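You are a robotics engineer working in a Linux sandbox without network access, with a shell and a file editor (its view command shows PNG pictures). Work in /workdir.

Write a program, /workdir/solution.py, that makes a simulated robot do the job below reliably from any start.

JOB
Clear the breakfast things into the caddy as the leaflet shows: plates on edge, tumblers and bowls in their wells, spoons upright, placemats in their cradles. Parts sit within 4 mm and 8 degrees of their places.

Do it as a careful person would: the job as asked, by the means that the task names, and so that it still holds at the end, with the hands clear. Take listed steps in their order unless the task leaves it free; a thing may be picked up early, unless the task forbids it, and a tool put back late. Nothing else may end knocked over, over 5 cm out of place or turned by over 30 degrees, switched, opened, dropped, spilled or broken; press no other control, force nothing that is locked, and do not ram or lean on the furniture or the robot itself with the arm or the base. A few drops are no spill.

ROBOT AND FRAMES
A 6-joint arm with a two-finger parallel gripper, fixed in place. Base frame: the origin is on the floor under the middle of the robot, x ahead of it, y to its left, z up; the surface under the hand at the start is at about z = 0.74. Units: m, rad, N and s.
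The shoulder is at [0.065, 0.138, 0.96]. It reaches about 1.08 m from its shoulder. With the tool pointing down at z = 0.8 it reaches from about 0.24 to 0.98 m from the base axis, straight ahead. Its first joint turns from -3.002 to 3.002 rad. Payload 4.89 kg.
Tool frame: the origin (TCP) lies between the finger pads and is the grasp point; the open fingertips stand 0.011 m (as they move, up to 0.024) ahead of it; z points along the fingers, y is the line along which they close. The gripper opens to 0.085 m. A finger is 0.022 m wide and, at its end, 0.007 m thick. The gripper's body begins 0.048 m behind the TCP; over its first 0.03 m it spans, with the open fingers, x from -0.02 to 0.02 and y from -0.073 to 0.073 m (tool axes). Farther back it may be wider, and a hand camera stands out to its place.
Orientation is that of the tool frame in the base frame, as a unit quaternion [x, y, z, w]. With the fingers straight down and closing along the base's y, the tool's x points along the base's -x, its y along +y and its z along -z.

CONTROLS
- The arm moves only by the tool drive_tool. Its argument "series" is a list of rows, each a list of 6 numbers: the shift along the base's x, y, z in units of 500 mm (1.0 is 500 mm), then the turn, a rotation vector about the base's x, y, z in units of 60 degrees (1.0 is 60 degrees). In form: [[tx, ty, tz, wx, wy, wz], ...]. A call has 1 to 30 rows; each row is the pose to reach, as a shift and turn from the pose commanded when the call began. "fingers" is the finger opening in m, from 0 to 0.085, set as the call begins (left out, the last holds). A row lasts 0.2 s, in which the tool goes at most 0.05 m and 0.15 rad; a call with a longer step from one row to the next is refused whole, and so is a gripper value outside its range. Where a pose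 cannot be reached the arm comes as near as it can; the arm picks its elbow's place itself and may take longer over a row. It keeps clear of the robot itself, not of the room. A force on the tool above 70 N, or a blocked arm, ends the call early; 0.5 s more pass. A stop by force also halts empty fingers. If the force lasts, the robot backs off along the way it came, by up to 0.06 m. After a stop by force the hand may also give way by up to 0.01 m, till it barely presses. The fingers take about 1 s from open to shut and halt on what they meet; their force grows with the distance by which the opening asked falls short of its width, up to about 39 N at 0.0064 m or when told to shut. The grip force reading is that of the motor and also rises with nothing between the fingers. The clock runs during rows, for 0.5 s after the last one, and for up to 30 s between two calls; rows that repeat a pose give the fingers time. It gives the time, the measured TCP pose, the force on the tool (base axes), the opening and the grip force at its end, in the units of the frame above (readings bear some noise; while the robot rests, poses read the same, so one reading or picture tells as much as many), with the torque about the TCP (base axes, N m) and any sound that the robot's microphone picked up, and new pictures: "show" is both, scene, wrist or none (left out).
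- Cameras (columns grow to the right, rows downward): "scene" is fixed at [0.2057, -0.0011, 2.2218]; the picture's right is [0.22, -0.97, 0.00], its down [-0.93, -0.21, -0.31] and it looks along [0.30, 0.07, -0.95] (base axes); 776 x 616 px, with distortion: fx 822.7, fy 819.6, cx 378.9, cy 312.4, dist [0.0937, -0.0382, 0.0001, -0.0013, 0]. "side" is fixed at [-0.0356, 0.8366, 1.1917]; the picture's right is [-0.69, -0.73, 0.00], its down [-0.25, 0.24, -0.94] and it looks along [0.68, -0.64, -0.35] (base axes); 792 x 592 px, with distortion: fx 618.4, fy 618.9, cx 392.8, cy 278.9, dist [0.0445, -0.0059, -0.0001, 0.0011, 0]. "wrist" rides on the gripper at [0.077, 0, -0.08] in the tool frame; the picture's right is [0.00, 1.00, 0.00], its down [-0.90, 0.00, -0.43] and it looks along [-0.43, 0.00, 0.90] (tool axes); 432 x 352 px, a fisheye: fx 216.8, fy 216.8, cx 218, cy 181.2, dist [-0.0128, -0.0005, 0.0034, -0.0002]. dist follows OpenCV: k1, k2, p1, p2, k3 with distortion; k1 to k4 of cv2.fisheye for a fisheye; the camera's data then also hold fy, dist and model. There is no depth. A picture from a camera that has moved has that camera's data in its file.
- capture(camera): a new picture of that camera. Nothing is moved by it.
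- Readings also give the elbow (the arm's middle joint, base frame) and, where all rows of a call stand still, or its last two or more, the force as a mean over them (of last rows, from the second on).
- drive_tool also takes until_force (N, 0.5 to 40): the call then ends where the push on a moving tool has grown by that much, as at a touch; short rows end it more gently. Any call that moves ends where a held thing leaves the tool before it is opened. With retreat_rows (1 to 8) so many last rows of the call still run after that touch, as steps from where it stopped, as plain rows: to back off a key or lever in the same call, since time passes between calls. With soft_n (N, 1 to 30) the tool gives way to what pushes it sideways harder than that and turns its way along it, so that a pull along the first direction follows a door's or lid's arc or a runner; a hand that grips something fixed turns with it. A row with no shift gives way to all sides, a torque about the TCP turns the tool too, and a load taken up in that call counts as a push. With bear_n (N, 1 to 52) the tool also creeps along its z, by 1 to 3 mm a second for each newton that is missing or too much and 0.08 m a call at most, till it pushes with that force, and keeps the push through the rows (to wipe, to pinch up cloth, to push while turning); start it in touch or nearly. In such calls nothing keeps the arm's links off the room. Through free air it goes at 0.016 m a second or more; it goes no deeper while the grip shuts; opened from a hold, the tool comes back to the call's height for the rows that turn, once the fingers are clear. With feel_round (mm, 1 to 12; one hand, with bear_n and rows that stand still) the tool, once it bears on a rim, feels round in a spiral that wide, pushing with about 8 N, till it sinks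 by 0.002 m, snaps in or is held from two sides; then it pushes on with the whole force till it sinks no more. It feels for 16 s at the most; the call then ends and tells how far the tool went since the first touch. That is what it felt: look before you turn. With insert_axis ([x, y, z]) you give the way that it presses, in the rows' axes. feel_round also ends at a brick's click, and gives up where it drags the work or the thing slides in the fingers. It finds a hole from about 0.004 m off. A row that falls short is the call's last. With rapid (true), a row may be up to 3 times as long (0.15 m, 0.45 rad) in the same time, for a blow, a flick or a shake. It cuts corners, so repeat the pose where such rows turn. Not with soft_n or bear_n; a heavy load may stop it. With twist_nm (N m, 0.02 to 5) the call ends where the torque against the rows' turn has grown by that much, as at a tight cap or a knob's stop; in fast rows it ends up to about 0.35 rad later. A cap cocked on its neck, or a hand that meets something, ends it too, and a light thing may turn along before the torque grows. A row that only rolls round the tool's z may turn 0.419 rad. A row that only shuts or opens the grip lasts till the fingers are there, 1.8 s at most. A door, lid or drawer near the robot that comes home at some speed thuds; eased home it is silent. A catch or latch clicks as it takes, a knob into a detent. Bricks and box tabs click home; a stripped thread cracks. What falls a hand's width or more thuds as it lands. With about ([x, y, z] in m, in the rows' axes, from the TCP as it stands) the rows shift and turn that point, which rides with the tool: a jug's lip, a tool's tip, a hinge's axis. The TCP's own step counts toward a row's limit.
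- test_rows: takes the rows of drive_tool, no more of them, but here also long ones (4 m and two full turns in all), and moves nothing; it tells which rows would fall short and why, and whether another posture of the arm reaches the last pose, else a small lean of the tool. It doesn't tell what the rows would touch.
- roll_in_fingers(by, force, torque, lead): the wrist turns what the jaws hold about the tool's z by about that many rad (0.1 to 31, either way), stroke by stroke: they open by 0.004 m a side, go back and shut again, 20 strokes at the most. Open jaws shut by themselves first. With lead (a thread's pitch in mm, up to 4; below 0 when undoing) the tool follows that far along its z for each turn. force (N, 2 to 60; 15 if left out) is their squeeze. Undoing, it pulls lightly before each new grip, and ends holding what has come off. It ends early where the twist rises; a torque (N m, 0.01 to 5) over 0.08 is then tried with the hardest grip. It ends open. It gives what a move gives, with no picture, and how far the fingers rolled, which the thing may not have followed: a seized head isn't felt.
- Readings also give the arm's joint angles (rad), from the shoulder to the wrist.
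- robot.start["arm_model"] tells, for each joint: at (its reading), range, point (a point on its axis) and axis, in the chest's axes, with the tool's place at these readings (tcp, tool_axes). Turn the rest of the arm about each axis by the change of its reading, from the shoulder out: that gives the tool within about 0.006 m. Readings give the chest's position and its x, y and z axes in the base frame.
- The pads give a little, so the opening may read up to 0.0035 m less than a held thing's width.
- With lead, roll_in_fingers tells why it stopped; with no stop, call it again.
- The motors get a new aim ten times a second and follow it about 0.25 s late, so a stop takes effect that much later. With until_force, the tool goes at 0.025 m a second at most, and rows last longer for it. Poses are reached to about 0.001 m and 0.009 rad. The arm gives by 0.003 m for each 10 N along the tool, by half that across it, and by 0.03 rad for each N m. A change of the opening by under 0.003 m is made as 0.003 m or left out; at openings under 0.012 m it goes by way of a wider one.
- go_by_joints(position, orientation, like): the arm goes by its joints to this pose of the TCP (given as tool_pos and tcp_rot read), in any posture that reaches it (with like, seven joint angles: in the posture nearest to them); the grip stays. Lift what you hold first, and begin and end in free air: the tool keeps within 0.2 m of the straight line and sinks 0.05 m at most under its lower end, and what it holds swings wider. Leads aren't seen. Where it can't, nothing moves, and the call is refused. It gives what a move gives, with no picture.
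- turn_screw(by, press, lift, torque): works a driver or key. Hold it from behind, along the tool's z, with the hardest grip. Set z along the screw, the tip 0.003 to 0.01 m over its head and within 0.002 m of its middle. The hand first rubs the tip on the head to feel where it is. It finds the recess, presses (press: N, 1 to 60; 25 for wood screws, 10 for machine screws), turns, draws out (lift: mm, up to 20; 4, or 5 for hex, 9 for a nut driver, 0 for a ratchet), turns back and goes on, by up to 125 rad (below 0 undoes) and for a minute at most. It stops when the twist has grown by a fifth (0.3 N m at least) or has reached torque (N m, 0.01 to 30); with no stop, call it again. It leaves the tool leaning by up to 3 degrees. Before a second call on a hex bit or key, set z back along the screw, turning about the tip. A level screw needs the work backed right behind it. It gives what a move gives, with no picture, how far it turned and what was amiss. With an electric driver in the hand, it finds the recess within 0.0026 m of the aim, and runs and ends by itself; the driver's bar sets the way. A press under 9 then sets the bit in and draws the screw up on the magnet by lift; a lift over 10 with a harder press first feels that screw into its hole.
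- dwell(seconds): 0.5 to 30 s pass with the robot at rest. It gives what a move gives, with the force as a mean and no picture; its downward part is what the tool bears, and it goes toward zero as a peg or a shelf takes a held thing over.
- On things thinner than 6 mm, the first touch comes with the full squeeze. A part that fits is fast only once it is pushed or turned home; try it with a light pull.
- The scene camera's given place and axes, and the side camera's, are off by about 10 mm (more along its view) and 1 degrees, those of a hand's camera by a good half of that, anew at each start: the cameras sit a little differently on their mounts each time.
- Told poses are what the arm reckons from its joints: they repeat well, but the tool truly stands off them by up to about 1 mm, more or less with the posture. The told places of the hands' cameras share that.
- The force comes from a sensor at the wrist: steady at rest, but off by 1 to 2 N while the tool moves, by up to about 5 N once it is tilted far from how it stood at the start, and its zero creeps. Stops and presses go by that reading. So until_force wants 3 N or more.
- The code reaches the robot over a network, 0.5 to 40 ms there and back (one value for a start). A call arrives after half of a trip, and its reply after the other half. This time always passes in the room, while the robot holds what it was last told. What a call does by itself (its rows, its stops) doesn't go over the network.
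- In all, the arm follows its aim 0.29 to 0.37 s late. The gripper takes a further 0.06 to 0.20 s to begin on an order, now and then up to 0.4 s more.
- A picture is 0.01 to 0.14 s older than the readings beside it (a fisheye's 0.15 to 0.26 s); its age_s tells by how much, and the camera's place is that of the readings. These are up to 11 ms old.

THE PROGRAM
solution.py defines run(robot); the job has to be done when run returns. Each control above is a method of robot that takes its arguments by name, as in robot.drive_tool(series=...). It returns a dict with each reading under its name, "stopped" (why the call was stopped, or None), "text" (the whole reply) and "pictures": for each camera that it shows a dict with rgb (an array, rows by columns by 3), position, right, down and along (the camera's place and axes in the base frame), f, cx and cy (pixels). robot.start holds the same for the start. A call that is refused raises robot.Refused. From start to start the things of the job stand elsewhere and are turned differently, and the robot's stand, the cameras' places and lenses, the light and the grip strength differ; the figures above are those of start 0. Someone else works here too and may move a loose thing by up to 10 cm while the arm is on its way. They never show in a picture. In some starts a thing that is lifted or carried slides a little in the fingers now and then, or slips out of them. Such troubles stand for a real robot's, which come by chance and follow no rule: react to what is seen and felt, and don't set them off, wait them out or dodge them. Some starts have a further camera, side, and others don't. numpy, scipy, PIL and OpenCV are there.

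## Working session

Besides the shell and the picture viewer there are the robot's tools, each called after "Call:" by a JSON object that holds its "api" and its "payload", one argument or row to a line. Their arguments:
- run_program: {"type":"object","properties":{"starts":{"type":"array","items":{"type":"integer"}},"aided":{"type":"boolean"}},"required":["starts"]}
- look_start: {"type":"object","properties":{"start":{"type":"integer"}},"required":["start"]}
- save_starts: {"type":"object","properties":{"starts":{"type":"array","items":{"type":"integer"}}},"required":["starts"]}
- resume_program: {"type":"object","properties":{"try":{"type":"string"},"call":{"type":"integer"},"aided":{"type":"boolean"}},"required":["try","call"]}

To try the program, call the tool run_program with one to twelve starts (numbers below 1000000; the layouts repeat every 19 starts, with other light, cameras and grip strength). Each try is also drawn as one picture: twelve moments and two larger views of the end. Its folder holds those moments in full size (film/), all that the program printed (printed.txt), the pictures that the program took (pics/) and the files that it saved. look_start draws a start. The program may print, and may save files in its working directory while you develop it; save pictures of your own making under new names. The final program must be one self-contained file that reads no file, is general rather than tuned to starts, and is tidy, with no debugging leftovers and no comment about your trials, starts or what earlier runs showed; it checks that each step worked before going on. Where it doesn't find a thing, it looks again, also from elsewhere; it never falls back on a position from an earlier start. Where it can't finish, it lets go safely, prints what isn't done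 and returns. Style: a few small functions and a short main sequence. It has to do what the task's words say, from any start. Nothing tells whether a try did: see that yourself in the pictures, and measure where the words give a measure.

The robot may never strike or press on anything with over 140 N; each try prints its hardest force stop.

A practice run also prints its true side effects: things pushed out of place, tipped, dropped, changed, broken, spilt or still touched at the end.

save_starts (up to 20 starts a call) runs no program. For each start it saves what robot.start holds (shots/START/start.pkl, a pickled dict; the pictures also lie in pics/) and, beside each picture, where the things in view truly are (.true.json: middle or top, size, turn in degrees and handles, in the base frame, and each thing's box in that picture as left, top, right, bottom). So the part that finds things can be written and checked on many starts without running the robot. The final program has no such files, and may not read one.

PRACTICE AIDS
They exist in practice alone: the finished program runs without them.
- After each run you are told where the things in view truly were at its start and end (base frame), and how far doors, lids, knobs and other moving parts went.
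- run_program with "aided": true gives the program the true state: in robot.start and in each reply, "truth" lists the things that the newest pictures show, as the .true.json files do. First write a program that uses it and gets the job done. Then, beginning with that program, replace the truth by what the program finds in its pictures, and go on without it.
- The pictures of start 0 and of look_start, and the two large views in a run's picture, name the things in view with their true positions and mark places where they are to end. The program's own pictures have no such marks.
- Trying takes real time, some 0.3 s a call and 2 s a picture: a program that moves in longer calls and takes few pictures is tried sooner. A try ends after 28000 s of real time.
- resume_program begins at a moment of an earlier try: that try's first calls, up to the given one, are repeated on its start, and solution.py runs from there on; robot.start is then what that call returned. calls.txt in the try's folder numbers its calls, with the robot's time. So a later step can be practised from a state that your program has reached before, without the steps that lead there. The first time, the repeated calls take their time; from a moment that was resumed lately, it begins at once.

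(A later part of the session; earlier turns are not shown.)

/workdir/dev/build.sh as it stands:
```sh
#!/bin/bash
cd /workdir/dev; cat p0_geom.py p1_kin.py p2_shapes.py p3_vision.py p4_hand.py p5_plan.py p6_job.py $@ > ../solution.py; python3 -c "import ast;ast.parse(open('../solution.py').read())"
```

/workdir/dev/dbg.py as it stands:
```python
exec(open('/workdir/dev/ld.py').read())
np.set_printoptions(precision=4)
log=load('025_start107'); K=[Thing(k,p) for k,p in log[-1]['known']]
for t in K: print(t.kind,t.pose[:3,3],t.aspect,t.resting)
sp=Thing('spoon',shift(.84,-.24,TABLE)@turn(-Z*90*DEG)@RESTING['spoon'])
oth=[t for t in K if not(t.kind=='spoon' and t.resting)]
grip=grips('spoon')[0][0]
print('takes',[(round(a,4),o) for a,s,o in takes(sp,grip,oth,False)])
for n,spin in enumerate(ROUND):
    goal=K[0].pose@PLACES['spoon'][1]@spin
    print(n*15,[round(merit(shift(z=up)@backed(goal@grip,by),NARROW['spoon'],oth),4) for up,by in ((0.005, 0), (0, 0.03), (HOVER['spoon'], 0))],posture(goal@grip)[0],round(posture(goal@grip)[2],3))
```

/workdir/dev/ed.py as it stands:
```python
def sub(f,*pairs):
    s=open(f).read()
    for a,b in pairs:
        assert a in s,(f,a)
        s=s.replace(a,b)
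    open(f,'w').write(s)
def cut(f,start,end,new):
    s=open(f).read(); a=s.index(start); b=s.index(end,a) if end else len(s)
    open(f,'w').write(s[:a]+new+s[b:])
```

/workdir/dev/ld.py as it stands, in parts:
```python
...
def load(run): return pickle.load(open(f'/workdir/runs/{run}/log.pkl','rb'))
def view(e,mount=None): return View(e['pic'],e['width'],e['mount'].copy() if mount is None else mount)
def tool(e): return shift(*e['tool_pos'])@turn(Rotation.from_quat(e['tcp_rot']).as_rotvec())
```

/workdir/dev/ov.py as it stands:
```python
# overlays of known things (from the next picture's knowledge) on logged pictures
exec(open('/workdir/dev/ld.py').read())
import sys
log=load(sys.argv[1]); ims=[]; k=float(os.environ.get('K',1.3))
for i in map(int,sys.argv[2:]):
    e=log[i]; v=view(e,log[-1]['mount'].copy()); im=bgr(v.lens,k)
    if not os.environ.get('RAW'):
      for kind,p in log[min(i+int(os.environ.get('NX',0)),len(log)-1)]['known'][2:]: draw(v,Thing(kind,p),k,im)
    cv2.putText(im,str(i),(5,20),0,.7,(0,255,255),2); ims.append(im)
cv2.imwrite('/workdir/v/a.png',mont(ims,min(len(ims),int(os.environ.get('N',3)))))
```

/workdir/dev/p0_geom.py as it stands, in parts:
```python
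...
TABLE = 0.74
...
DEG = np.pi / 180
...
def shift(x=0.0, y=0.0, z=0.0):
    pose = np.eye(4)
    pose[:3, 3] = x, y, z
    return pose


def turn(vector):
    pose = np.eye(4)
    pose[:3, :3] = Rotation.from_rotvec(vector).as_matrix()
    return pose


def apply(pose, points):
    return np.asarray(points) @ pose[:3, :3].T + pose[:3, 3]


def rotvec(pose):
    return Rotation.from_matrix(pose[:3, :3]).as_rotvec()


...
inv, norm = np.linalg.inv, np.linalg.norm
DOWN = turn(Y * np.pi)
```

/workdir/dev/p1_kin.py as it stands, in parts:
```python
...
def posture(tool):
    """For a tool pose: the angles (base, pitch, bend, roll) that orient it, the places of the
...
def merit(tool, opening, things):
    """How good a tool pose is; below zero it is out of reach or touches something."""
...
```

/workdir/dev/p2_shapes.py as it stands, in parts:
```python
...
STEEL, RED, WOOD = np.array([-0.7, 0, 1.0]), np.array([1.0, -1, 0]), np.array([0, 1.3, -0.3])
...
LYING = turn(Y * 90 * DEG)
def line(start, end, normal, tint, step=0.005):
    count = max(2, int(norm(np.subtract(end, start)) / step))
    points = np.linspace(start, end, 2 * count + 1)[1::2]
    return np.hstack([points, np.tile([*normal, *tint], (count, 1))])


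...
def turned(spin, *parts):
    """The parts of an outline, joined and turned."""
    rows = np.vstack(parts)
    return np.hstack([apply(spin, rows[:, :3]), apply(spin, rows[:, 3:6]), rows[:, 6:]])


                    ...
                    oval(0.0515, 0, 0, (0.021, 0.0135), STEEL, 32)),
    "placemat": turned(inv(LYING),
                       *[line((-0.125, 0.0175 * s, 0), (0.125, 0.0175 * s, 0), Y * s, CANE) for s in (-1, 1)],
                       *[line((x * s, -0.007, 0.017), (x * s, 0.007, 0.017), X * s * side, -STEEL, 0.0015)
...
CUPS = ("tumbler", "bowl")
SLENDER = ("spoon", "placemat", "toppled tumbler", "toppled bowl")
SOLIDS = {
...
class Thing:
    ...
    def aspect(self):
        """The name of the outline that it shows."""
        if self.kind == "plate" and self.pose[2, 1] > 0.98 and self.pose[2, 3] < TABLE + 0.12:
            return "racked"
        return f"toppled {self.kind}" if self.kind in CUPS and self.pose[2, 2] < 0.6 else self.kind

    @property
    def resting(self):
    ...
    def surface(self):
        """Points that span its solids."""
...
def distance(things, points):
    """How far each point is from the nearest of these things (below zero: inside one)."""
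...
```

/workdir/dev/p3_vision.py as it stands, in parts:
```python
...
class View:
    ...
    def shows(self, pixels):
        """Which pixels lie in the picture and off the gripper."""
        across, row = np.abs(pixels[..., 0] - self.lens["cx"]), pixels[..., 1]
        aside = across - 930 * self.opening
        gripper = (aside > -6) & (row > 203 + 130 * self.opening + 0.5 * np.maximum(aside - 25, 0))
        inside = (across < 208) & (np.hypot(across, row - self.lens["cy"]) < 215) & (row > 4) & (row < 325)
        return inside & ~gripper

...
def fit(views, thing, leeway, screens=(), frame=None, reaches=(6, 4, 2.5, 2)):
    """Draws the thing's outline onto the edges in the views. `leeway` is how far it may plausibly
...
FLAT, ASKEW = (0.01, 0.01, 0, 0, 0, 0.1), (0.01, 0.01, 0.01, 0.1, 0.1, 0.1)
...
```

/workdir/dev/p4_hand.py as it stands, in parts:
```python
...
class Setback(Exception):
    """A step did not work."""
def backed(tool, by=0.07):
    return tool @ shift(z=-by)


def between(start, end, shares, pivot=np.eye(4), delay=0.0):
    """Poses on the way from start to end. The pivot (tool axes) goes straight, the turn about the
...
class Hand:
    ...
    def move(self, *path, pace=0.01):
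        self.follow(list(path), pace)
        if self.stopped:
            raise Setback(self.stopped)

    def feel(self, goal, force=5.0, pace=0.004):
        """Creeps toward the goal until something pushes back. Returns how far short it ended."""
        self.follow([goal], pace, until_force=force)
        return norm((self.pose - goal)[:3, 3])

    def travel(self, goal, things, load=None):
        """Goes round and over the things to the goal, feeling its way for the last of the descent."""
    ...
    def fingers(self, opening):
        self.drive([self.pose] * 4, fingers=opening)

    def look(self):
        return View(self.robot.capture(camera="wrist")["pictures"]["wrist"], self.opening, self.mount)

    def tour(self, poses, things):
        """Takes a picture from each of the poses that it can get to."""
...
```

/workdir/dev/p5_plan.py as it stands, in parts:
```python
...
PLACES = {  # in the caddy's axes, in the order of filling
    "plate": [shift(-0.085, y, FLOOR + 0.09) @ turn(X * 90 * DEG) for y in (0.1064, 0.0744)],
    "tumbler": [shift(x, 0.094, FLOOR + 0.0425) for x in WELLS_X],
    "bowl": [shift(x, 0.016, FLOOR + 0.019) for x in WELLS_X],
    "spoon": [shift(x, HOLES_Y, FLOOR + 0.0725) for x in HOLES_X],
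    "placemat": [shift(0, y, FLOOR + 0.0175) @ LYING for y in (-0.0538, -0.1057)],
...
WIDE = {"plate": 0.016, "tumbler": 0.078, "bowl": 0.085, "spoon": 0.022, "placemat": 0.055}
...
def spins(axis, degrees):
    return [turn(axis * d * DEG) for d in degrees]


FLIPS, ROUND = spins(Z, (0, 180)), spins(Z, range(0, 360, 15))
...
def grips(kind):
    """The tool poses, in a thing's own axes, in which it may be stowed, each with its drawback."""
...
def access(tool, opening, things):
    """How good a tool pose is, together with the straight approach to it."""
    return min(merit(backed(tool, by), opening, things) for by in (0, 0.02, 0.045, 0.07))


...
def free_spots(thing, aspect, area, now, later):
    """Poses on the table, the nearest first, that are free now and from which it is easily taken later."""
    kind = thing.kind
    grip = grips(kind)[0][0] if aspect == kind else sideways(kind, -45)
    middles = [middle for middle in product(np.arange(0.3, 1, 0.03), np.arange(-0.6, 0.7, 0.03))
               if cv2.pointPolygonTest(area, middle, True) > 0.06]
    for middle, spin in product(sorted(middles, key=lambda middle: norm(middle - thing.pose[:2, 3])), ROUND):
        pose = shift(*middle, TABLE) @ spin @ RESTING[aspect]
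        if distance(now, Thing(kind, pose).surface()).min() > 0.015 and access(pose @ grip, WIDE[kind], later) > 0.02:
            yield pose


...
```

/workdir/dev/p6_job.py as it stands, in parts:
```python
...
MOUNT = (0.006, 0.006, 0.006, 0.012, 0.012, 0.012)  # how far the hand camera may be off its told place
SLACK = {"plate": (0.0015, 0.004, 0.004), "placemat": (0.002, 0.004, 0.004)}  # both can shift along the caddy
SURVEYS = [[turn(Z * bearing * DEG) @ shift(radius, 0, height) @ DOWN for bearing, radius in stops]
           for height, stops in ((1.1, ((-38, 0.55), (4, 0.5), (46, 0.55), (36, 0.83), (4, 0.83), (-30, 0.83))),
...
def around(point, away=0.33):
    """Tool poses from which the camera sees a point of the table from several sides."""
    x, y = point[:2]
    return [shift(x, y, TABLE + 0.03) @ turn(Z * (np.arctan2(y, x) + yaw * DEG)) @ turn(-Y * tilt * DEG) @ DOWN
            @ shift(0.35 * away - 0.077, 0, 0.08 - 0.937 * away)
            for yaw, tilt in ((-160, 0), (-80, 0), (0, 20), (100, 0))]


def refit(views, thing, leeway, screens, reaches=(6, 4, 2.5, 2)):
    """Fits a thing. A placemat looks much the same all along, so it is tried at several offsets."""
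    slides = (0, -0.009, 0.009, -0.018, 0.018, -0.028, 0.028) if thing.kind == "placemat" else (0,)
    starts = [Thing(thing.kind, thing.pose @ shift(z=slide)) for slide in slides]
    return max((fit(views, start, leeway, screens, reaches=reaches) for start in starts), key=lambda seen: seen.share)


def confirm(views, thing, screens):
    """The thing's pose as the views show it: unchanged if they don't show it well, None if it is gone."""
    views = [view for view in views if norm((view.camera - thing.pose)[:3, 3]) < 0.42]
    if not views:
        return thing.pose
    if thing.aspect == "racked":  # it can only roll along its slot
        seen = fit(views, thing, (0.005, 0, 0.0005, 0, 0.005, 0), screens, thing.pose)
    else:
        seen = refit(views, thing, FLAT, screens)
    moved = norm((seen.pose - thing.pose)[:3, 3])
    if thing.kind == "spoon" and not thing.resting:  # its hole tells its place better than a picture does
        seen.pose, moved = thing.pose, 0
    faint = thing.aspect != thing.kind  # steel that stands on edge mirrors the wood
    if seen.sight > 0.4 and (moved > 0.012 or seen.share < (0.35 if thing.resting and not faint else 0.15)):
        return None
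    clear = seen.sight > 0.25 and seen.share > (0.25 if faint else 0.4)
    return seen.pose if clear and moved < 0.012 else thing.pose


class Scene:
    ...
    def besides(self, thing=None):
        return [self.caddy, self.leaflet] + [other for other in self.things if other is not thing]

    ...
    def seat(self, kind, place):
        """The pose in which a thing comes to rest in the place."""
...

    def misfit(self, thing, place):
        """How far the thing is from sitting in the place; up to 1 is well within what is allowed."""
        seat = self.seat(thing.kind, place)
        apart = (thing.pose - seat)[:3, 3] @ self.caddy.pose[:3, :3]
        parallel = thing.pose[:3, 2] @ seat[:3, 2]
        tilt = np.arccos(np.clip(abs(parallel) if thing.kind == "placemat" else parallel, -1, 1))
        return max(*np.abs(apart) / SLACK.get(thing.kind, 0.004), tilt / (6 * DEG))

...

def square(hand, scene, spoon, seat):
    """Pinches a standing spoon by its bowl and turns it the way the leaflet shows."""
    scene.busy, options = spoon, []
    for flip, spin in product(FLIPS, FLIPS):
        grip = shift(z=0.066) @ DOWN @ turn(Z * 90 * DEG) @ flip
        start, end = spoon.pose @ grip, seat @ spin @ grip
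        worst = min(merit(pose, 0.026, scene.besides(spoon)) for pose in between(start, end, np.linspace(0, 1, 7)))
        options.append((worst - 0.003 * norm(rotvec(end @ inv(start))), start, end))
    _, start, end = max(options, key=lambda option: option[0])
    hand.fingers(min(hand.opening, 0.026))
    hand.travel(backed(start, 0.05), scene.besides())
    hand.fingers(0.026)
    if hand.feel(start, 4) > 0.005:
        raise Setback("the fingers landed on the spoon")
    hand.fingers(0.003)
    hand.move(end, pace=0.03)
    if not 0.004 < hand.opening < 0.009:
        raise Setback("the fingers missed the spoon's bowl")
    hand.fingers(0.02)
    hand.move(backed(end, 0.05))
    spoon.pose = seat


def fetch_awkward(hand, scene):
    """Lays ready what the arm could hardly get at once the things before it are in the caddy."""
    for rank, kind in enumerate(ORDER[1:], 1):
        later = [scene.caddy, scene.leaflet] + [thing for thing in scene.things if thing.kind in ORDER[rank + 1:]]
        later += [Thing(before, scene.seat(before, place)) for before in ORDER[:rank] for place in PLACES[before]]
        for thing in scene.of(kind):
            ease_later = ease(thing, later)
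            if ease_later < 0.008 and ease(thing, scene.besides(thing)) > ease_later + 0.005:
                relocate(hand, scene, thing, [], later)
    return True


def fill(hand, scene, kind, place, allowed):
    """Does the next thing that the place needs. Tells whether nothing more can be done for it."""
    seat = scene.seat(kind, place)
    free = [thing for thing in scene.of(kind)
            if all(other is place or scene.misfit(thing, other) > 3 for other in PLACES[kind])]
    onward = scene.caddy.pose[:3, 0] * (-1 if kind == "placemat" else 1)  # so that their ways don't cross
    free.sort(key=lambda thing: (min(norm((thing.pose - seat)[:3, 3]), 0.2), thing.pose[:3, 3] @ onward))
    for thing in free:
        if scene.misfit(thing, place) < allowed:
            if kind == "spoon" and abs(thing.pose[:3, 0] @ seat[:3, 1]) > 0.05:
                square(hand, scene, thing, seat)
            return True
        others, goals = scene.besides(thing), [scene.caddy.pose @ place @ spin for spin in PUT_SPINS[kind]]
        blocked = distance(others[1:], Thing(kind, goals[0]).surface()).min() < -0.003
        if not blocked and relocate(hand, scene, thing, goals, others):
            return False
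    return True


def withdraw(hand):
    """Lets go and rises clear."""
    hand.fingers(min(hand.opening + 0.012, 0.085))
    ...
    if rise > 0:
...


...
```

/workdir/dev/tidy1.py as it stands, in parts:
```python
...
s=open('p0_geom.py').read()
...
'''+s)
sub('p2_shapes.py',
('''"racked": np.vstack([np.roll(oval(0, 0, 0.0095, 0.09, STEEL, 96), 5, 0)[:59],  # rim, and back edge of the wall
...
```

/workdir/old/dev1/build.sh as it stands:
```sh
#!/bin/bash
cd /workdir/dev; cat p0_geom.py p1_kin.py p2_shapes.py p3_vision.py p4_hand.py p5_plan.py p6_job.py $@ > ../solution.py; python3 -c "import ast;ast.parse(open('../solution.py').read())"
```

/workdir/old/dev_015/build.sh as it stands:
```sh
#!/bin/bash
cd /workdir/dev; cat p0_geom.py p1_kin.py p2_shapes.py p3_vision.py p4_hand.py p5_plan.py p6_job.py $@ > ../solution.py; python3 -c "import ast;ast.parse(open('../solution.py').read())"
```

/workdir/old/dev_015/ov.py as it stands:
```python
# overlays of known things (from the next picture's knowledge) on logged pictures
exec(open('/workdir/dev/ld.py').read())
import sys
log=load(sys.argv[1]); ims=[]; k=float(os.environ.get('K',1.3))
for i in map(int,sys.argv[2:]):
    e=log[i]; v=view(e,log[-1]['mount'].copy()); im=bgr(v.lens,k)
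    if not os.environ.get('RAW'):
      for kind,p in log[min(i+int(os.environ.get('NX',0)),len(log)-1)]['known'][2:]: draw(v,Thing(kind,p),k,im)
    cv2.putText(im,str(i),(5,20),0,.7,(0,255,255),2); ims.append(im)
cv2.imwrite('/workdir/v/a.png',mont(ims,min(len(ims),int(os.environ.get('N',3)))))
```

```bash
cd /workdir/dev; cat >> dbg.py <<'E'
for d in (0,.002):
    T=shift(d,-d/2)@sp.pose@grip; print('spare',d,[round(posture(backed(T,b))[2],4) for b in (0,.02,.045,.07)])
C=K[0].pose
for i,e in enumerate(log):
    for t in e['truth'] or []:
        if 'spoon' in t['name'] and t['centre'][2]>.8: print(i,e['n'],e['by'],(1000*(apply(inv(C),t['centre'])-PLACES['spoon'][0][:3,3])).round(1),t['yaw'],t['tilt'],t['foot_top_z'])
E
python3 dbg.py | tail -14; grep -n -A14 "== spoon from \[0.841" ../runs/025_start107/trace.txt | cut -c1-160
```

```text
315 [np.float64(-0.0495), np.float64(-0.0471), np.float64(-0.0345)] [ 0.1568  0.7533 -0.4924 -2.6747] 0.024
330 [np.float64(-0.0369), np.float64(-0.0408), np.float64(-0.028)] [ 0.2031  0.6492 -0.6319 -2.4802] 0.063
345 [np.float64(-0.0334), np.float64(-0.0263), np.float64(-0.0186)] [ 0.24    0.4912 -0.754  -2.2341] 0.113
spare 0 [np.float64(0.0277), np.float64(0.0205), np.float64(0.0109), np.float64(0.0006)]
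spare 0.002 [np.float64(0.0254), np.float64(0.0182), np.float64(0.0087), np.float64(-0.0016)]
40 164 check_grip [-0.4  0.5 51.7] 7.0 90 [0.803, 0.948]
41 170 transfer [0.7 1.5 0.7] -65.0 90 [0.752, 0.897]
42 184 grasp [-2.2  4.6  0.7] 33.0 88 [0.751, 0.898]
43 189 check_grip [-2.2  4.6  0.7] 33.0 88 [0.751, 0.898]
44 191 check_grip [-2.2  4.6  0.7] 33.0 88 [0.751, 0.898]
45 197 transfer [-2.2  4.6  0.7] 33.0 88 [0.751, 0.898]
46 202 grasp [-2.2  4.6  0.7] 33.0 88 [0.751, 0.898]
47 207 check_grip [-2.2  4.6  0.7] 33.0 88 [0.751, 0.898]
48 212 transfer [-2.2  4.6  0.7] 33.0 88 [0.751, 0.898]
111:== spoon from [0.841 0.388 0.746] to [0.733 0.194 0.824] opening 0.022  t=356 cpu=43
112-    [pic 38 call 156 grasp]
113-  fit grasp spoon n1 share 0.92 sight 0.91 moved [ 0.5 -0.6  0. ] 0.6deg err [ 0.2 -0.5 -0. ]
114-    [pic 39 call 161 check_grip]
115-  fit check_grip spoon n1 share 0.91 sight 0.50 moved [-0.4  0.7  0. ] 0.0deg err [ 0.2 -1.   0.3]
116-    [pic 40 call 164 check_grip]
117-  fit check_grip spoon n1 share 0.90 sight 0.50 moved [ 0.1 -0.  -0.9] 0.2deg err [0.1 0.2 0.8]
118-  feel short 1.6 deliver
119-    [pic 41 call 170 transfer]
120-  fit transfer spoon n1 share 0.62 sight 0.57 moved [ 3.5  6.6 -0. ] 0.0deg err [-2.  -7.2  0.7]
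121-  misfit 0.00 [0. 0. 0.]
122-== spoon from [ 0.85  -0.246  0.746] to [ 0.84  -0.24   0.746] opening 0.022  t=417 cpu=50
123-    [pic 42 call 184 grasp]
124-  fit grasp spoon n1 share 0.66 sight 1.00 moved [ 1.2 -0.9 -0. ] 0.8deg err [0.1 0.2 0. ]
125-    [pic 43 call 189 check_grip]
```

```bash
cd /workdir/dev; python3 - <<'E'
from ed import *
sub('p5_plan.py',
('''    """Poses on the table, the nearest first, that are free now and from which it is easily taken later."""''',
'''    """Other poses on the table, the nearest first, that are free now and from which it is easily
    taken later, with room and reach to spare."""'''),
('''               if cv2.pointPolygonTest(area, middle, True) > 0.06]''','''               if cv2.pointPolygonTest(area, middle, True) > 0.06 and norm(middle - thing.pose[:2, 3]) > 0.02]'''),
('''        if distance(now, Thing(kind, pose).surface()).min() > 0.015 and access(pose @ grip, WIDE[kind], later) > 0.02:
''','''        if distance(now, Thing(kind, pose).surface()).min() > 0.015 and access(pose @ grip, WIDE[kind], later) > 0.023:
'''))
E
sed -n 168,186p ../runs/025_start107/calls.txt
python3 - <<'E'
exec(open('/workdir/dev/ld.py').read())
import inspect
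log=load('025_start107'); K=log[41]['known']; 
sp=[p for k,p in log[42]['known'] if k=='spoon' and p[2,3]>.8]
# the spoon as put: recover from the tool pose at the release picture
T=tool(log[41])@shift(z=.045); grip=grips('spoon')[0][0]; C=K[0][1]
put=min((C@PLACES['spoon'][0]@s for s in ROUND),key=lambda g:norm(rotvec(g@grip@inv(T))))
print(np.degrees(rotvec(inv(C)@put)))
open('/workdir/dev/st107.py','w').write('\n_K=%r\n_PUT=np.array(%r)\n_MOUNT=%r\n'%([(k,p.tolist()) for k,p in K],put.tolist(),log[41]['mount'].tolist()))
E
cat > sqtest.py <<'E'

def run(robot):
    np.set_printoptions(precision=1, suppress=True)
    hand = Hand(robot); hand.mount[:] = _MOUNT
    K = [Thing(k, np.array(p)) for k, p in _K]; scene = Scene(K[0], K[1]); scene.things = K[2:]
    spoon = Thing('spoon', _PUT); scene.things.append(spoon); seat = scene.seat('spoon', PLACES['spoon'][0])
    drive = hand.drive
    def d2(poses, **o):
        drive(poses, **o)
        T = robot.capture(camera='wrist')['truth']
        print(o, 'w %.1f' % (1000 * hand.opening), 'tcp', 1000 * apply(inv(seat), hand.pose[:3, 3]), 'yaw %.0f' % np.degrees(np.arctan2(*(inv(seat) @ hand.pose)[1::-1, 1])),
              [(1000 * apply(inv(seat), t['centre']), t['tilt']) for t in T if 'spoon' in t['name'] and t['centre'][2] > .8])
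    hand.drive = d2
    square(hand, scene, spoon, seat)
    hand.fingers(0.02)
E
./build.sh st107.py sqtest.py
```

```text
168 395.7 s drive_tool
169 397.7 s drive_tool
170 397.8 s capture
171 399.2 s drive_tool
172 403.3 s drive_tool
173 404.5 s drive_tool
174 406.2 s drive_tool
175 409.6 s drive_tool
176 411.6 s drive_tool
177 413.6 s drive_tool
178 415.4 s drive_tool
179 417.4 s drive_tool
180 423.1 s drive_tool
181 427.2 s drive_tool
182 429.9 s drive_tool
183 431.3 s drive_tool
184 431.3 s capture
185 432.5 s drive_tool
186 436.9 s drive_tool
[ -0.   0. 150.]
```

Call:
{"api": "resume_program", "payload": {
  "try": "025_start107",
  "call": 169,
  "aided": true
}}

```text
start 107: the program ran to its end; ended at 419 s after 20 calls; force stops 0; side effects: none; picture: runs/026_start107/film.png
truly, at the start (base frame, m): clearing caddy middle [0.731, 0.068, 0.784], turned -88.0 degrees; breakfast plate middle [0.622, 0.377, 0.75], turned -88.0 degrees; steel curry bowl middle [0.778, 0.352, 0.759], turned -85.0 degrees; steel tumbler middle [0.783, 0.451, 0.782], turned -92.0 degrees; breakfast spoon middle [0.872, 0.384, 0.746], turned 79.0 degrees; rolled placemat middle [0.729, 0.563, 0.757], turned -16.0 degrees; breakfast plate middle [0.6, -0.235, 0.75], turned 89.0 degrees; steel curry bowl middle [0.759, -0.177, 0.759], turned -77.0 degrees; steel tumbler middle [0.776, -0.28, 0.782], turned 28.0 degrees; breakfast spoon middle [0.851, -0.247, 0.746], turned -92.0 degrees; rolled placemat middle [0.71, -0.418, 0.757], turned 17.0 degrees
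truly, at the end (base frame, m): clearing caddy middle [0.731, 0.068, 0.784], turned -88.0 degrees; breakfast plate middle [0.837, 0.159, 0.841], turned -96.0 degrees; steel curry bowl middle [0.751, -0.067, 0.771], turned -82.0 degrees; steel tumbler middle [0.828, 0.013, 0.794], turned -88.0 degrees; breakfast spoon middle [0.734, 0.193, 0.824], turned 71.0 degrees; rolled placemat middle [0.729, 0.563, 0.757], turned -16.0 degrees; breakfast plate middle [0.806, 0.154, 0.841], turned 94.0 degrees; steel curry bowl middle [0.749, 0.011, 0.771], turned -76.0 degrees; steel tumbler middle [0.831, -0.065, 0.794], turned 28.0 degrees; breakfast spoon middle [0.851, -0.247, 0.746], turned -92.0 degrees; rolled placemat middle [0.71, -0.418, 0.757], turned 17.0 degrees; leaflet middle [1.023, 0.01, 0.873], turned -98.0 degrees
{'fingers': 0.0203} w 20.3 tcp [ 47.8 -28.7  31. ] yaw -120 [(array([-0.4,  0.5,  0.7]), 90)]
{} w 20.3 tcp [  0.3   0.7 120.9] yaw 150 [(array([-1.4, -0.4,  0.7]), 90)]
{'until_force': 8} w 20.3 tcp [ -0.5   0.1 116.6] yaw 150 [(array([-1.4, -0.4,  0.7]), 90)]
{'fingers': 0.026} w 26.4 tcp [ -0.5   0.  116.4] yaw 150 [(array([-1.4, -0.4,  0.7]), 90)]
{'until_force': 4} w 26.4 tcp [ 0.  -0.1 65.3] yaw 150 [(array([-1.4, -0.4,  0.7]), 90)]
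{'fingers': 0.003} w 5.6 tcp [ 0.2 -0.3 65.4] yaw 150 [(array([ 0.6, -0.5,  0.7]), 90)]
{} w 5.6 tcp [ 0.1 -0.1 65.8] yaw 180 [(array([1.6, 0.5, 0.7]), 90)]
{'fingers': 0.02} w 20.0 tcp [ 0.1 -0.1 65.8] yaw 180 [(array([ 1.6, -0.5,  0.7]), 90)]
{} w 20.0 tcp [ -0.1   0.3 116.4] yaw 180 [(array([ 0.6,  0.5, -0.3]), 90)]
{'fingers': 0.02} w 20.0 tcp [ -0.1   0.3 116.3] yaw 180 [(array([ 0.6,  0.5, -0.3]), 90)]
```

```bash
cd /workdir/dev; cat > sqtest2.py <<'E'

def run(robot):
    hand = Hand(robot); hand.mount[:] = _MOUNT
    K = [Thing(k, np.array(p)) for k, p in _K]; scene = Scene(K[0], K[1]); scene.things = K[2:]
    spoon = Thing('spoon', _PUT); scene.things.append(spoon); seat = scene.seat('spoon', PLACES['spoon'][0])
    for n, way in enumerate((None, 0, 90, None, 180, 270, 45, None, 225)):
        goal = seat if way is None else seat @ shift(z=-0.0535) @ turn(turn(Z * way * DEG)[:3, 1] * 5.4 * DEG) @ shift(z=0.0535)
        try: square(hand, scene, spoon, goal)
        except Setback as s: print('setback', s); withdraw(hand)
        print('state', way)
        top = seat @ shift(z=0.116) @ DOWN
        base = min((top @ s for s in spins(Z, (90, 270))), key=lambda p: norm(rotvec(p @ inv(hand.pose))))
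        hand.move(base); hand.look()
        opts = [base @ s @ shift(0.04, 0, -0.01) for s in spins(Z, (90, -90))]
        hand.move(max(opts, key=lambda p: merit(p, 0.02, scene.besides())), pace=0.03); hand.look()
        if n in (0, 2, 4, 6): hand.tour(around(scene.caddy.pose[:3, 3]), scene.besides())
E
./build.sh st107.py sqtest2.py harness.py
```

```text
(no output)
```

Call:
{"api": "resume_program", "payload": {
  "try": "025_start107",
  "call": 169,
  "aided": true
}}

```text
start 107: the program ran to its end; ended at 698 s after 149 calls; force stops 0; side effects: none; picture: runs/027_start107/film.png
truly, at the start (base frame, m): clearing caddy middle [0.731, 0.068, 0.784], turned -88.0 degrees; breakfast plate middle [0.622, 0.377, 0.75], turned -88.0 degrees; steel curry bowl middle [0.778, 0.352, 0.759], turned -85.0 degrees; steel tumbler middle [0.783, 0.451, 0.782], turned -92.0 degrees; breakfast spoon middle [0.872, 0.384, 0.746], turned 79.0 degrees; rolled placemat middle [0.729, 0.563, 0.757], turned -16.0 degrees; breakfast plate middle [0.6, -0.235, 0.75], turned 89.0 degrees; steel curry bowl middle [0.759, -0.177, 0.759], turned -77.0 degrees; steel tumbler middle [0.776, -0.28, 0.782], turned 28.0 degrees; breakfast spoon middle [0.851, -0.247, 0.746], turned -92.0 degrees; rolled placemat middle [0.71, -0.418, 0.757], turned 17.0 degrees
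truly, at the end (base frame, m): clearing caddy middle [0.735, 0.067, 0.784], turned -89.0 degrees; breakfast plate middle [0.843, 0.158, 0.841], turned -96.0 degrees; steel curry bowl middle [0.753, -0.069, 0.771], turned -83.0 degrees; steel tumbler middle [0.831, 0.011, 0.794], turned -89.0 degrees; breakfast spoon middle [0.738, 0.197, 0.825], turned 113.0 degrees; rolled placemat middle [0.729, 0.563, 0.757], turned -16.0 degrees; breakfast plate middle [0.811, 0.151, 0.841], turned 94.0 degrees; steel curry bowl middle [0.752, 0.01, 0.771], turned -77.0 degrees; steel tumbler middle [0.833, -0.067, 0.794], turned 28.0 degrees; breakfast spoon middle [0.851, -0.247, 0.746], turned -92.0 degrees; rolled placemat middle [0.71, -0.418, 0.757], turned 17.0 degrees; leaflet middle [1.023, 0.01, 0.873], turned -98.0 degrees
{}
```

```bash
cd /workdir/dev; ./build.sh; cat > sl.py <<'E'
exec(open('/workdir/dev/ld.py').read())
log=load('027_start107'); C0=log[0]['known'][0][1]
for i,e in enumerate(log):
    c=[t for t in e['truth'] if 'caddy' in t['name']]; s=[t for t in e['truth'] if 'spoon' in t['name'] and t['centre'][2]>.8]
    if c and s:
        C=shift(*c[0]['centre'][:2],TABLE)@turn(Z*c[0]['yaw']*DEG)
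        print(i,e['by'],c[0]['centre'][:2],c[0]['yaw'],(1000*(apply(inv(C),s[0]['centre'])-PLACES['spoon'][0][:3,3])).round(1),s[0]['tilt'])
E
python3 sl.py; grep -v "pic " ../runs/027_start107/trace.txt | cut -c1-150; RAW=1 K=1 N=4 python3 ov.py 027_start107 0 1 6 7 8 9 14 15
```

```text
0 run [0.731, 0.068] -88.0 [-0.4 -0.7  0.7] 90
1 run [0.731, 0.068] -88.0 [-0.4 -0.7  0.7] 90
2 tour [0.731, 0.068] -88.0 [-0.4 -0.7  0.7] 90
3 tour [0.731, 0.068] -88.0 [-0.4 -0.7  0.7] 90
4 tour [0.731, 0.068] -88.0 [-0.4 -0.7  0.7] 90
5 tour [0.731, 0.068] -88.0 [-0.4 -0.7  0.7] 90
6 run [0.731, 0.068] -88.0 [3.7 0.1 0.7] 95
7 run [0.731, 0.068] -88.0 [3.7 0.1 0.7] 95
8 run [0.731, 0.068] -88.0 [-1.1  5.3  0.7] 90
9 run [0.731, 0.068] -88.0 [-1.1  5.3  0.7] 90
10 tour [0.731, 0.068] -88.0 [-1.1  5.3  0.7] 90
11 tour [0.731, 0.068] -88.0 [-1.1  5.3  0.7] 90
12 tour [0.731, 0.068] -88.0 [-1.1  5.3  0.7] 90
13 tour [0.731, 0.068] -88.0 [-1.1  5.3  0.7] 90
14 run [0.731, 0.068] -88.0 [ 0.7  0.2 -0.3] 90
15 run [0.731, 0.068] -88.0 [ 0.7  0.2 -0.3] 90
16 run [0.731, 0.068] -88.0 [-5.2  2.4  0.7] 85
17 run [0.731, 0.068] -88.0 [-5.2  2.4  0.7] 85
18 tour [0.731, 0.068] -88.0 [-5.2  2.4  0.7] 85
19 tour [0.731, 0.068] -88.0 [-5.2  2.4  0.7] 85
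20 tour [0.731, 0.068] -88.0 [-5.2  2.4  0.7] 85
21 tour [0.731, 0.068] -88.0 [-5.2  2.4  0.7] 85
22 run [0.731, 0.068] -88.0 [-0.3  1.3  0.7] 90
23 run [0.731, 0.068] -88.0 [-0.3  1.3  0.7] 90
24 run [0.735, 0.067] -89.0 [1.7 4.  0.7] 92
25 run [0.735, 0.067] -89.0 [1.7 4.  0.7] 92
26 tour [0.735, 0.067] -89.0 [1.7 4.  0.7] 92
27 tour [0.735, 0.067] -89.0 [1.7 4.  0.7] 92
28 tour [0.735, 0.067] -89.0 [1.7 4.  0.7] 92
29 tour [0.735, 0.067] -89.0 [1.7 4.  0.7] 92
30 run [0.735, 0.067] -89.0 [-1.4 -0.9  0.7] 90
31 run [0.735, 0.067] -89.0 [-1.4 -0.9  0.7] 90
32 run [0.735, 0.067] -89.0 [-5.4 -1.8  0.7] 85
33 run [0.735, 0.067] -89.0 [-5.4 -1.8  0.7] 85
state None
state 0
state 90
state None
state 180
state 270
state 45
state None
state 225
END t=698 cpu=4
```

View /workdir/v/a.png

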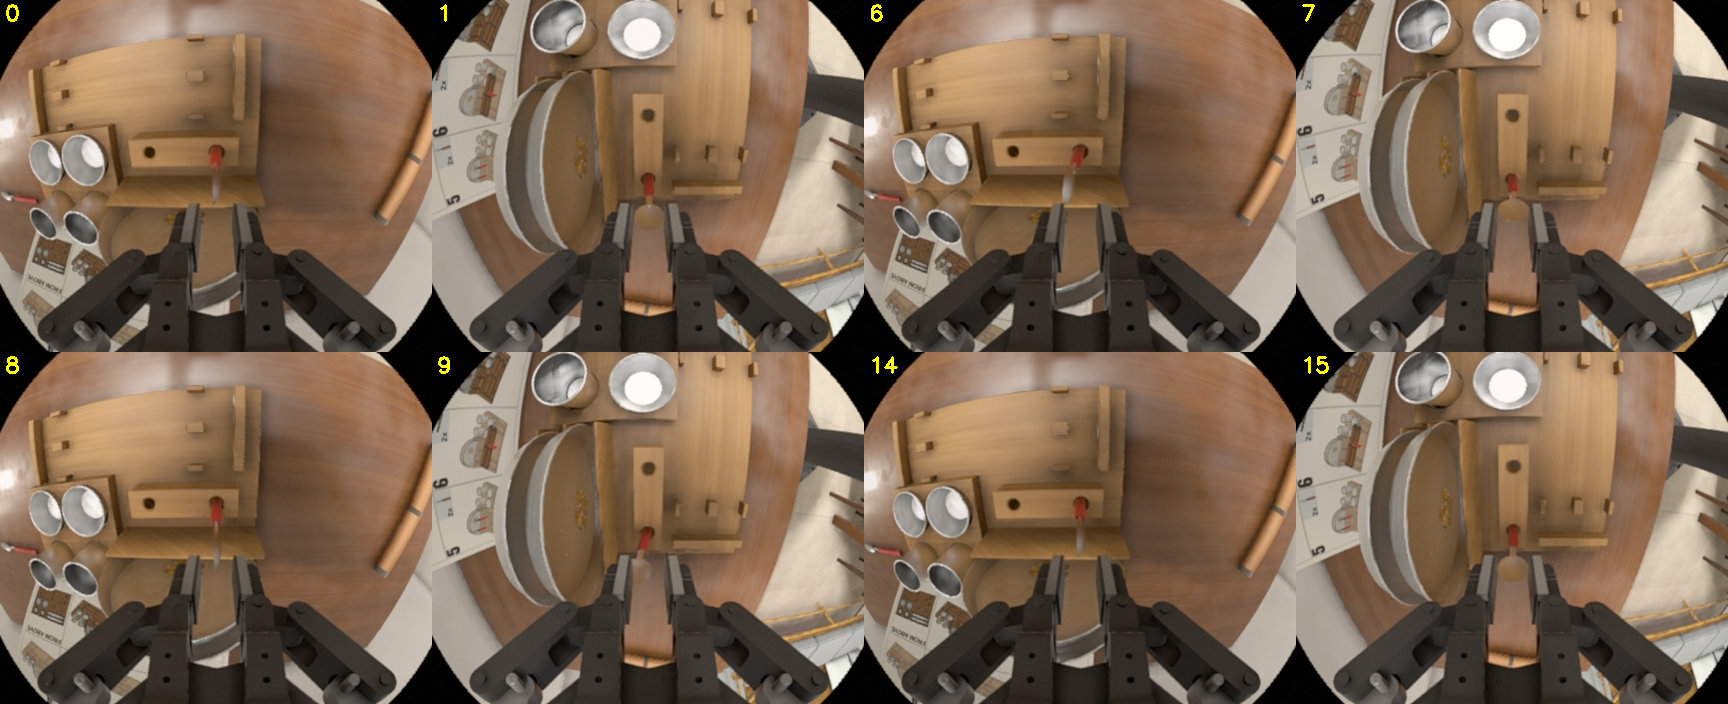

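```bash
cd /workdir/dev; python3 - <<'E'
from ed import *
sub('p2_shapes.py',
('''    "placemat": turned(inv(LYING),
''','''    "standing": np.vstack([line((0, 0.006 * s, -0.03), (0, 0.006 * s, 0.01), Y * s, RED, 0.002) for s in (-1, 1)]),
    "placemat": turned(inv(LYING),
'''),
('SLENDER = ("spoon", "placemat",','SLENDER = ("spoon", "standing", "placemat",'),
('''            return "racked"
''','''            return "racked"
        if self.kind == "spoon" and self.pose[2, 2] > 0.98 and self.pose[2, 3] < TABLE + 0.1:
            return "standing"
'''))
E
cat > sl2.py <<'E'
exec(open('/workdir/dev/ld.py').read())
np.set_printoptions(precision=1)
def lean(views,seat,screens,L=(0.001,0.001,0,0.05,0.05,0),reaches=(6,4,2.5,2)):
    s=fit(views,Thing('spoon',seat),L,screens,seat@shift(z=-0.0535),reaches); return s
if __name__=='__main__':
  log=load('027_start107'); K=[Thing(k,p) for k,p in log[0]['known']]
  for g in ([0,1],[2,3,4,5],[6,7],[8,9],[10,11,12,13],[14,15],[16,17],[18,19,20,21],[22,23],[24,25],[26,27,28,29],[30,31],[32,33]):
    V=[view(log[i]) for i in g]; cad=fit(V,K[0],FLAT,K[:-1]); e=log[g[0]]
    c=[t for t in e['truth'] if 'caddy' in t['name']][0]; s=[t for t in e['truth'] if 'spoon' in t['name'] and t['centre'][2]>.8][0]
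    C=shift(*c['centre'][:2],TABLE)@turn(rotvec(cad.pose)); o='%s true %s'%(g[0],1000*(apply(inv(C),s['centre'])-PLACES['spoon'][0][:3,3])[:2])
    for n in (0,1):
        seat=cad.pose@PLACES['spoon'][n]; r=lean(V,seat,[cad]+K[1:-1]); d=inv(seat)@r.pose
        o+=' | off %s lean %s sh %.2f si %.1f'%(1000*d[:2,3],np.degrees(d[:2,2]),r.share,r.sight)
    if len(g)==2:
        seat=cad.pose@PLACES['spoon'][0]; r=lean(V[:1],seat,[cad]+K[1:-1]); o+=' | one %s'%np.degrees((inv(seat)@r.pose)[:2,2])
    print(o)
E
python3 sl2.py
```

```text
0 true [-0.3 -0.5] | off [ 0.1 -0.7] lean [ 0.4 -0.2] sh 0.89 si 2.0 | off [-0.  0.] lean [-0.  0.] sh 0.00 si 2.0 | one [0.7 2.3]
2 true [-0.3 -0.6] | off [0.8 0. ] lean [ 0.4 -0.1] sh 0.83 si 4.0 | off [-0.  -0.1] lean [-0.  -0.1] sh 0.01 si 4.0
6 true [3.7 0.3] | off [ 3.8 -0.2] lean [ 3.6 -0.3] sh 0.84 si 2.0 | off [ 0. -0.] lean [-0. -0.] sh 0.00 si 2.0 | one [4.2 1.5]
8 true [-1.1  5.5] | off [-0.6  5.2] lean [-0.5  5. ] sh 0.97 si 2.0 | off [0. 0.] lean [-0. -0.] sh 0.00 si 2.0 | one [-0.4  2.5]
10 true [-1.1  5.4] | off [-1.1  5.8] lean [-0.7  4.9] sh 0.86 si 4.0 | off [-0.1  0. ] lean [-0.1  0. ] sh 0.02 si 4.0
14 true [0.7 0.5] | off [0.7 0.3] lean [1.  0.4] sh 0.90 si 2.0 | off [-0.1  0.1] lean [-0.1  0.1] sh 0.01 si 2.0 | one [1.  0.7]
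16 true [-5.2  2.6] | off [-4.9  2.4] lean [-4.6  2. ] sh 0.94 si 2.0 | off [ 0. -0.] lean [-0. -0.] sh 0.00 si 2.0 | one [-4.3  1.7]
18 true [-5.2  2.6] | off [-5.   2.7] lean [-4.8  2.5] sh 0.88 si 4.0 | off [-0.1  0.1] lean [-0.1  0. ] sh 0.01 si 4.0
22 true [-0.3  1.4] | off [0.3 1.7] lean [0.3 1.2] sh 0.92 si 2.0 | off [-0.  0.] lean [-0.  0.] sh 0.00 si 2.0 | one [0.4 2. ]
24 true [1.7 4.7] | off [1.5 4.8] lean [1.5 4.3] sh 0.92 si 2.0 | off [-0.  0.] lean [-0.  0.] sh 0.00 si 2.0 | one [1.4 3.1]
26 true [1.7 4.7] | off [2. 5.] lean [1.9 5. ] sh 0.88 si 4.0 | off [ 0.2 -0.3] lean [ 0.2 -0.2] sh 0.02 si 4.0
30 true [-1.4 -0.3] | off [-1.3 -0.4] lean [-1.3 -0.4] sh 0.91 si 2.0 | off [-0.1  0. ] lean [-0.  0.] sh 0.00 si 2.0 | one [-1.   0.7]
32 true [-5.4 -1.1] | off [-4.7 -1.8] lean [-4.1 -1.5] sh 0.90 si 2.0 | off [-0.  0.] lean [-0.  0.] sh 0.00 si 2.0 | one [-4.9  0.6]
```

```bash
cd /workdir/dev; python3 - <<'E'
from ed import *
sub('p6_job.py',
('''SLACK = {"plate": (0.0015, 0.004, 0.004), "placemat": (0.002, 0.004, 0.004)}  # both can shift along the caddy
''','''SLACK = {  # how far a thing may be off its seat, along the caddy's axes and in tilt
    "plate": (0.0015, 0.004, 0.004, 0.1), "tumbler": (0.004, 0.004, 0.004, 0.1), "bowl": (0.004, 0.004, 0.004, 0.1),
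    "spoon": (0.004, 0.004, 0.004, 0.044), "placemat": (0.002, 0.004, 0.004, 0.1)}
'''),
('''        return max(*np.abs(apart) / SLACK.get(thing.kind, 0.004), tilt / (6 * DEG))''','''        return max(np.abs([*apart, tilt]) / SLACK[thing.kind])'''),
('''    else:
        seen = refit(views, thing, FLAT, screens)
''','''    elif thing.aspect == "standing":  # it can only lean in its hole
        seen = fit(views, thing, (0.001, 0.001, 0, 0.05, 0.05, 0), screens, thing.pose @ shift(z=-0.0535))
    else:
        seen = refit(views, thing, FLAT, screens)
'''),
('''    if thing.kind == "spoon" and not thing.resting:  # its hole tells its place better than a picture does
''','''    if thing.kind == "spoon" and not thing.resting and len(views) < 2:  # one view only tells that it is there
'''))
cut('p6_job.py','def square(','def fetch_awkward','''def square(hand, scene, spoon, seat):
    """Pinches a standing spoon by its bowl and sets it upright, turned the way the leaflet shows.
    Then looks from two sides whether it has stayed so."""
    scene.busy, others, options = spoon, scene.besides(spoon), []
    for flip, spin in product(FLIPS, FLIPS):
        grip = shift(z=0.066) @ DOWN @ turn(Z * 90 * DEG) @ flip
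        start, end = spoon.pose @ grip, seat @ spin @ grip
        worst = min(merit(pose, 0.032, others) for pose in between(start, end, np.linspace(0, 1, 7)))
        options.append((worst - 0.003 * norm(rotvec(end @ inv(start))), start, end))
    _, start, end = max(options, key=lambda option: option[0])
    hand.fingers(min(hand.opening, 0.032))
    hand.travel(backed(start, 0.05), scene.besides())
    hand.fingers(0.032)
    if hand.feel(start, 4) > 0.005:
        raise Setback("the fingers landed on the spoon")
    hand.fingers(0.003)
    hand.move(end, pace=0.03)
    if not 0.004 < hand.opening < 0.009:
        raise Setback("the fingers missed the spoon's bowl")
    hand.fingers(0.02)
    spoon.pose = seat
    hand.move(backed(end, 0.05))
    views = [hand.look()]
    crosswise = [backed(end, 0.05) @ spin for spin in spins(Z, (-90, 90))]
    hand.move(max(crosswise, key=lambda pose: merit(pose, 0.02, others)), pace=0.03)
    pose = confirm(views + [hand.look()], spoon, others)
    if pose is None:
        raise Setback("the spoon is not in its hole")
    spoon.pose = pose


''')
sub('p6_job.py',
('''        if scene.misfit(thing, place) < allowed:
            if kind == "spoon" and abs(thing.pose[:3, 0] @ seat[:3, 1]) > 0.05:
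                square(hand, scene, thing, seat)
            return True
''','''        misfit = scene.misfit(thing, place)
        if misfit < allowed and (kind != "spoon" or abs(thing.pose[:3, 0] @ seat[:3, 1]) < 0.05):
            return True
        if misfit < 3 and kind == "spoon":
            square(hand, scene, thing, seat)
            return False
'''))
E
./build.sh; cat > sl3.py <<'E'
exec(open('/workdir/dev/ld.py').read())
import sys
np.set_printoptions(precision=1)
for run in sorted(sum((glob.glob(f'/workdir/runs/{a}*') for a in sys.argv[1:]),[])):
    log=load(os.path.basename(run)); o=''; had=0
    for i,e in enumerate(log[:-1]):
        K=[Thing(k,p) for k,p in log[i+1]['known']]; S=[t for t in K if t.aspect=='standing']
        if e['by']=='transfer' and len(S)>had:
            t=S[-1]; r=fit([view(e)],t,(0.001,0.001,0,0.05,0.05,0),[k for k in K if k is not t],t.pose@shift(z=-.0535)); o+=' put sh%.2f si%.1f'%(r.share,r.sight)
        had=len(S)
    K=[Thing(k,p) for k,p in log[-1]['known']]; V=[view(e) for e in log[-4:]]; cad=Thing('caddy',confirm(V,K[0],K))
    for p in PLACES['spoon']:
        t=Thing('spoon',cad.pose@p); r=fit(V,t,(0.001,0.001,0,0.05,0.05,0),[k for k in K if k.kind!='spoon'],t.pose@shift(z=-.0535)); d=inv(t.pose)@r.pose
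        o+=' | end %s %.1fdeg sh%.2f si%.1f'%(1000*d[:2,3],np.degrees(norm(d[:2,2])),r.share,r.sight)
    print(os.path.basename(run),o)
E
OMP_NUM_THREADS=1 python3 sl3.py 020 015 014 013 012
```

```text
012_start22  put sh0.97 si0.9 put sh0.95 si1.0 | end [ 0.7 -0.1] 0.4deg sh0.66 si4.0 | end [-1.1 -0.8] 1.0deg sh0.84 si4.0
012_start23  put sh0.97 si1.0 put sh0.97 si1.0 | end [0.  1.7] 1.1deg sh0.78 si3.9 | end [0.4 1.1] 1.5deg sh0.91 si4.0
012_start25  put sh1.00 si0.9 put sh0.94 si1.0 | end [0.9 1.1] 1.2deg sh0.64 si4.0 | end [-0.9  0.9] 1.3deg sh0.81 si4.0
012_start34  put sh0.97 si1.0 put sh0.97 si1.0 | end [1.  1.1] 0.7deg sh0.82 si4.0 | end [0.5 1.1] 1.0deg sh0.88 si4.0
012_start47  put sh0.95 si1.0 put sh0.97 si1.0 | end [0.1 2.2] 1.8deg sh0.73 si4.0 | end [1.2 0.8] 0.7deg sh0.90 si4.0
012_start51  put sh0.99 si0.9 put sh0.89 si1.0 | end [0.5 2. ] 1.6deg sh0.73 si4.0 | end [-0.8 -0. ] 0.5deg sh0.86 si4.0
013_start20  put sh0.97 si1.0 put sh0.75 si1.0 | end [1.5 0.4] 1.6deg sh0.98 si2.0 | end [0.8 0.6] 0.8deg sh0.98 si2.0
013_start21  put sh0.95 si1.0 put sh0.97 si1.0 | end [-1.2  1.8] 1.8deg sh0.71 si4.0 | end [ 0.3 -0.5] 0.3deg sh0.94 si4.0
013_start24  put sh1.00 si0.8 put sh1.00 si1.0 | end [0.5 1.8] 1.0deg sh0.85 si4.0 | end [-0.1  1.5] 0.7deg sh0.88 si4.0
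013_start26  put sh0.98 si1.0 put sh0.94 si1.0 | end [0.3 0.6] 0.6deg sh0.94 si2.0 | end [-0.5  2. ] 1.8deg sh0.90 si1.5
014_start27  put sh0.97 si1.0 put sh0.91 si1.0 | end [-0.8  1. ] 1.1deg sh0.82 si1.0 | end [0.5 1. ] 1.0deg sh0.91 si1.0
014_start39  put sh0.96 si1.0 put sh0.96 si1.0 | end [0.4 0.8] 0.7deg sh0.72 si4.0 | end [-0.9  1.1] 1.0deg sh0.86 si4.0
014_start40  put sh0.96 si1.0 put sh0.95 si1.0 | end [1.3 0.2] 0.6deg sh0.70 si4.0 | end [-1.4 -0.5] 1.1deg sh0.85 si4.0
014_start45  put sh0.93 si1.0 put sh0.94 si1.0 | end [2.9 4.4] 5.3deg sh0.93 si2.0 | end [2.1 3.8] 3.7deg sh0.89 si2.0
015_start57  put sh0.72 si1.0 put sh0.48 si1.0 | end [-1.9  1.2] 1.9deg sh0.70 si3.8 | end [2.3 4.6] 5.1deg sh0.78 si4.0
015_start60  put sh0.96 si0.9 | end [ 0.7 -0.1] 0.9deg sh0.80 si4.0 | end [ 0.  -0.4] 0.3deg sh0.01 si4.0
015_start66  put sh0.97 si1.0 put sh0.94 si1.0 | end [1.7 0.6] 1.1deg sh0.75 si4.0 | end [1.7 0.9] 1.5deg sh0.84 si4.0
015_start70  put sh0.99 si0.8 put sh0.99 si0.9 | end [0.4 0.5] 0.7deg sh0.61 si4.0 | end [-1.3  1.5] 1.5deg sh0.89 si4.0
020_start74  put sh0.94 si1.0 put sh0.89 si1.0 | end [1. 0.] 0.7deg sh0.65 si4.0 | end [-0.  -0.3] 0.3deg sh0.88 si4.0
020_start76  put sh0.78 si1.0 put sh0.86 si1.0 | end [ 0.  -1.4] 1.1deg sh0.84 si4.0 | end [0.7 0.6] 0.8deg sh0.79 si4.0
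020_start79  put sh0.97 si0.8 put sh1.00 si0.8 | end [1.5 1.5] 1.4deg sh0.69 si4.0 | end [-0.6 -0.5] 0.5deg sh0.89 si4.0
020_start80  put sh0.95 si1.0 put sh0.97 si1.0 | end [-0.2 -1.3] 0.6deg sh0.82 si4.0 | end [-0.7  0.3] 0.8deg sh0.85 si4.0
020_start84  put sh0.94 si1.0 put sh0.97 si1.0 | end [-1.   0.7] 1.2deg sh0.81 si4.0 | end [-0.5 -0.2] 0.9deg sh0.83 si4.0
020_start89  put sh0.99 si1.0 put sh0.97 si1.0 | end [1.3 0.3] 1.2deg sh0.78 si4.0 | end [ 0.3 -0.1] 0.6deg sh0.89 si4.0
```

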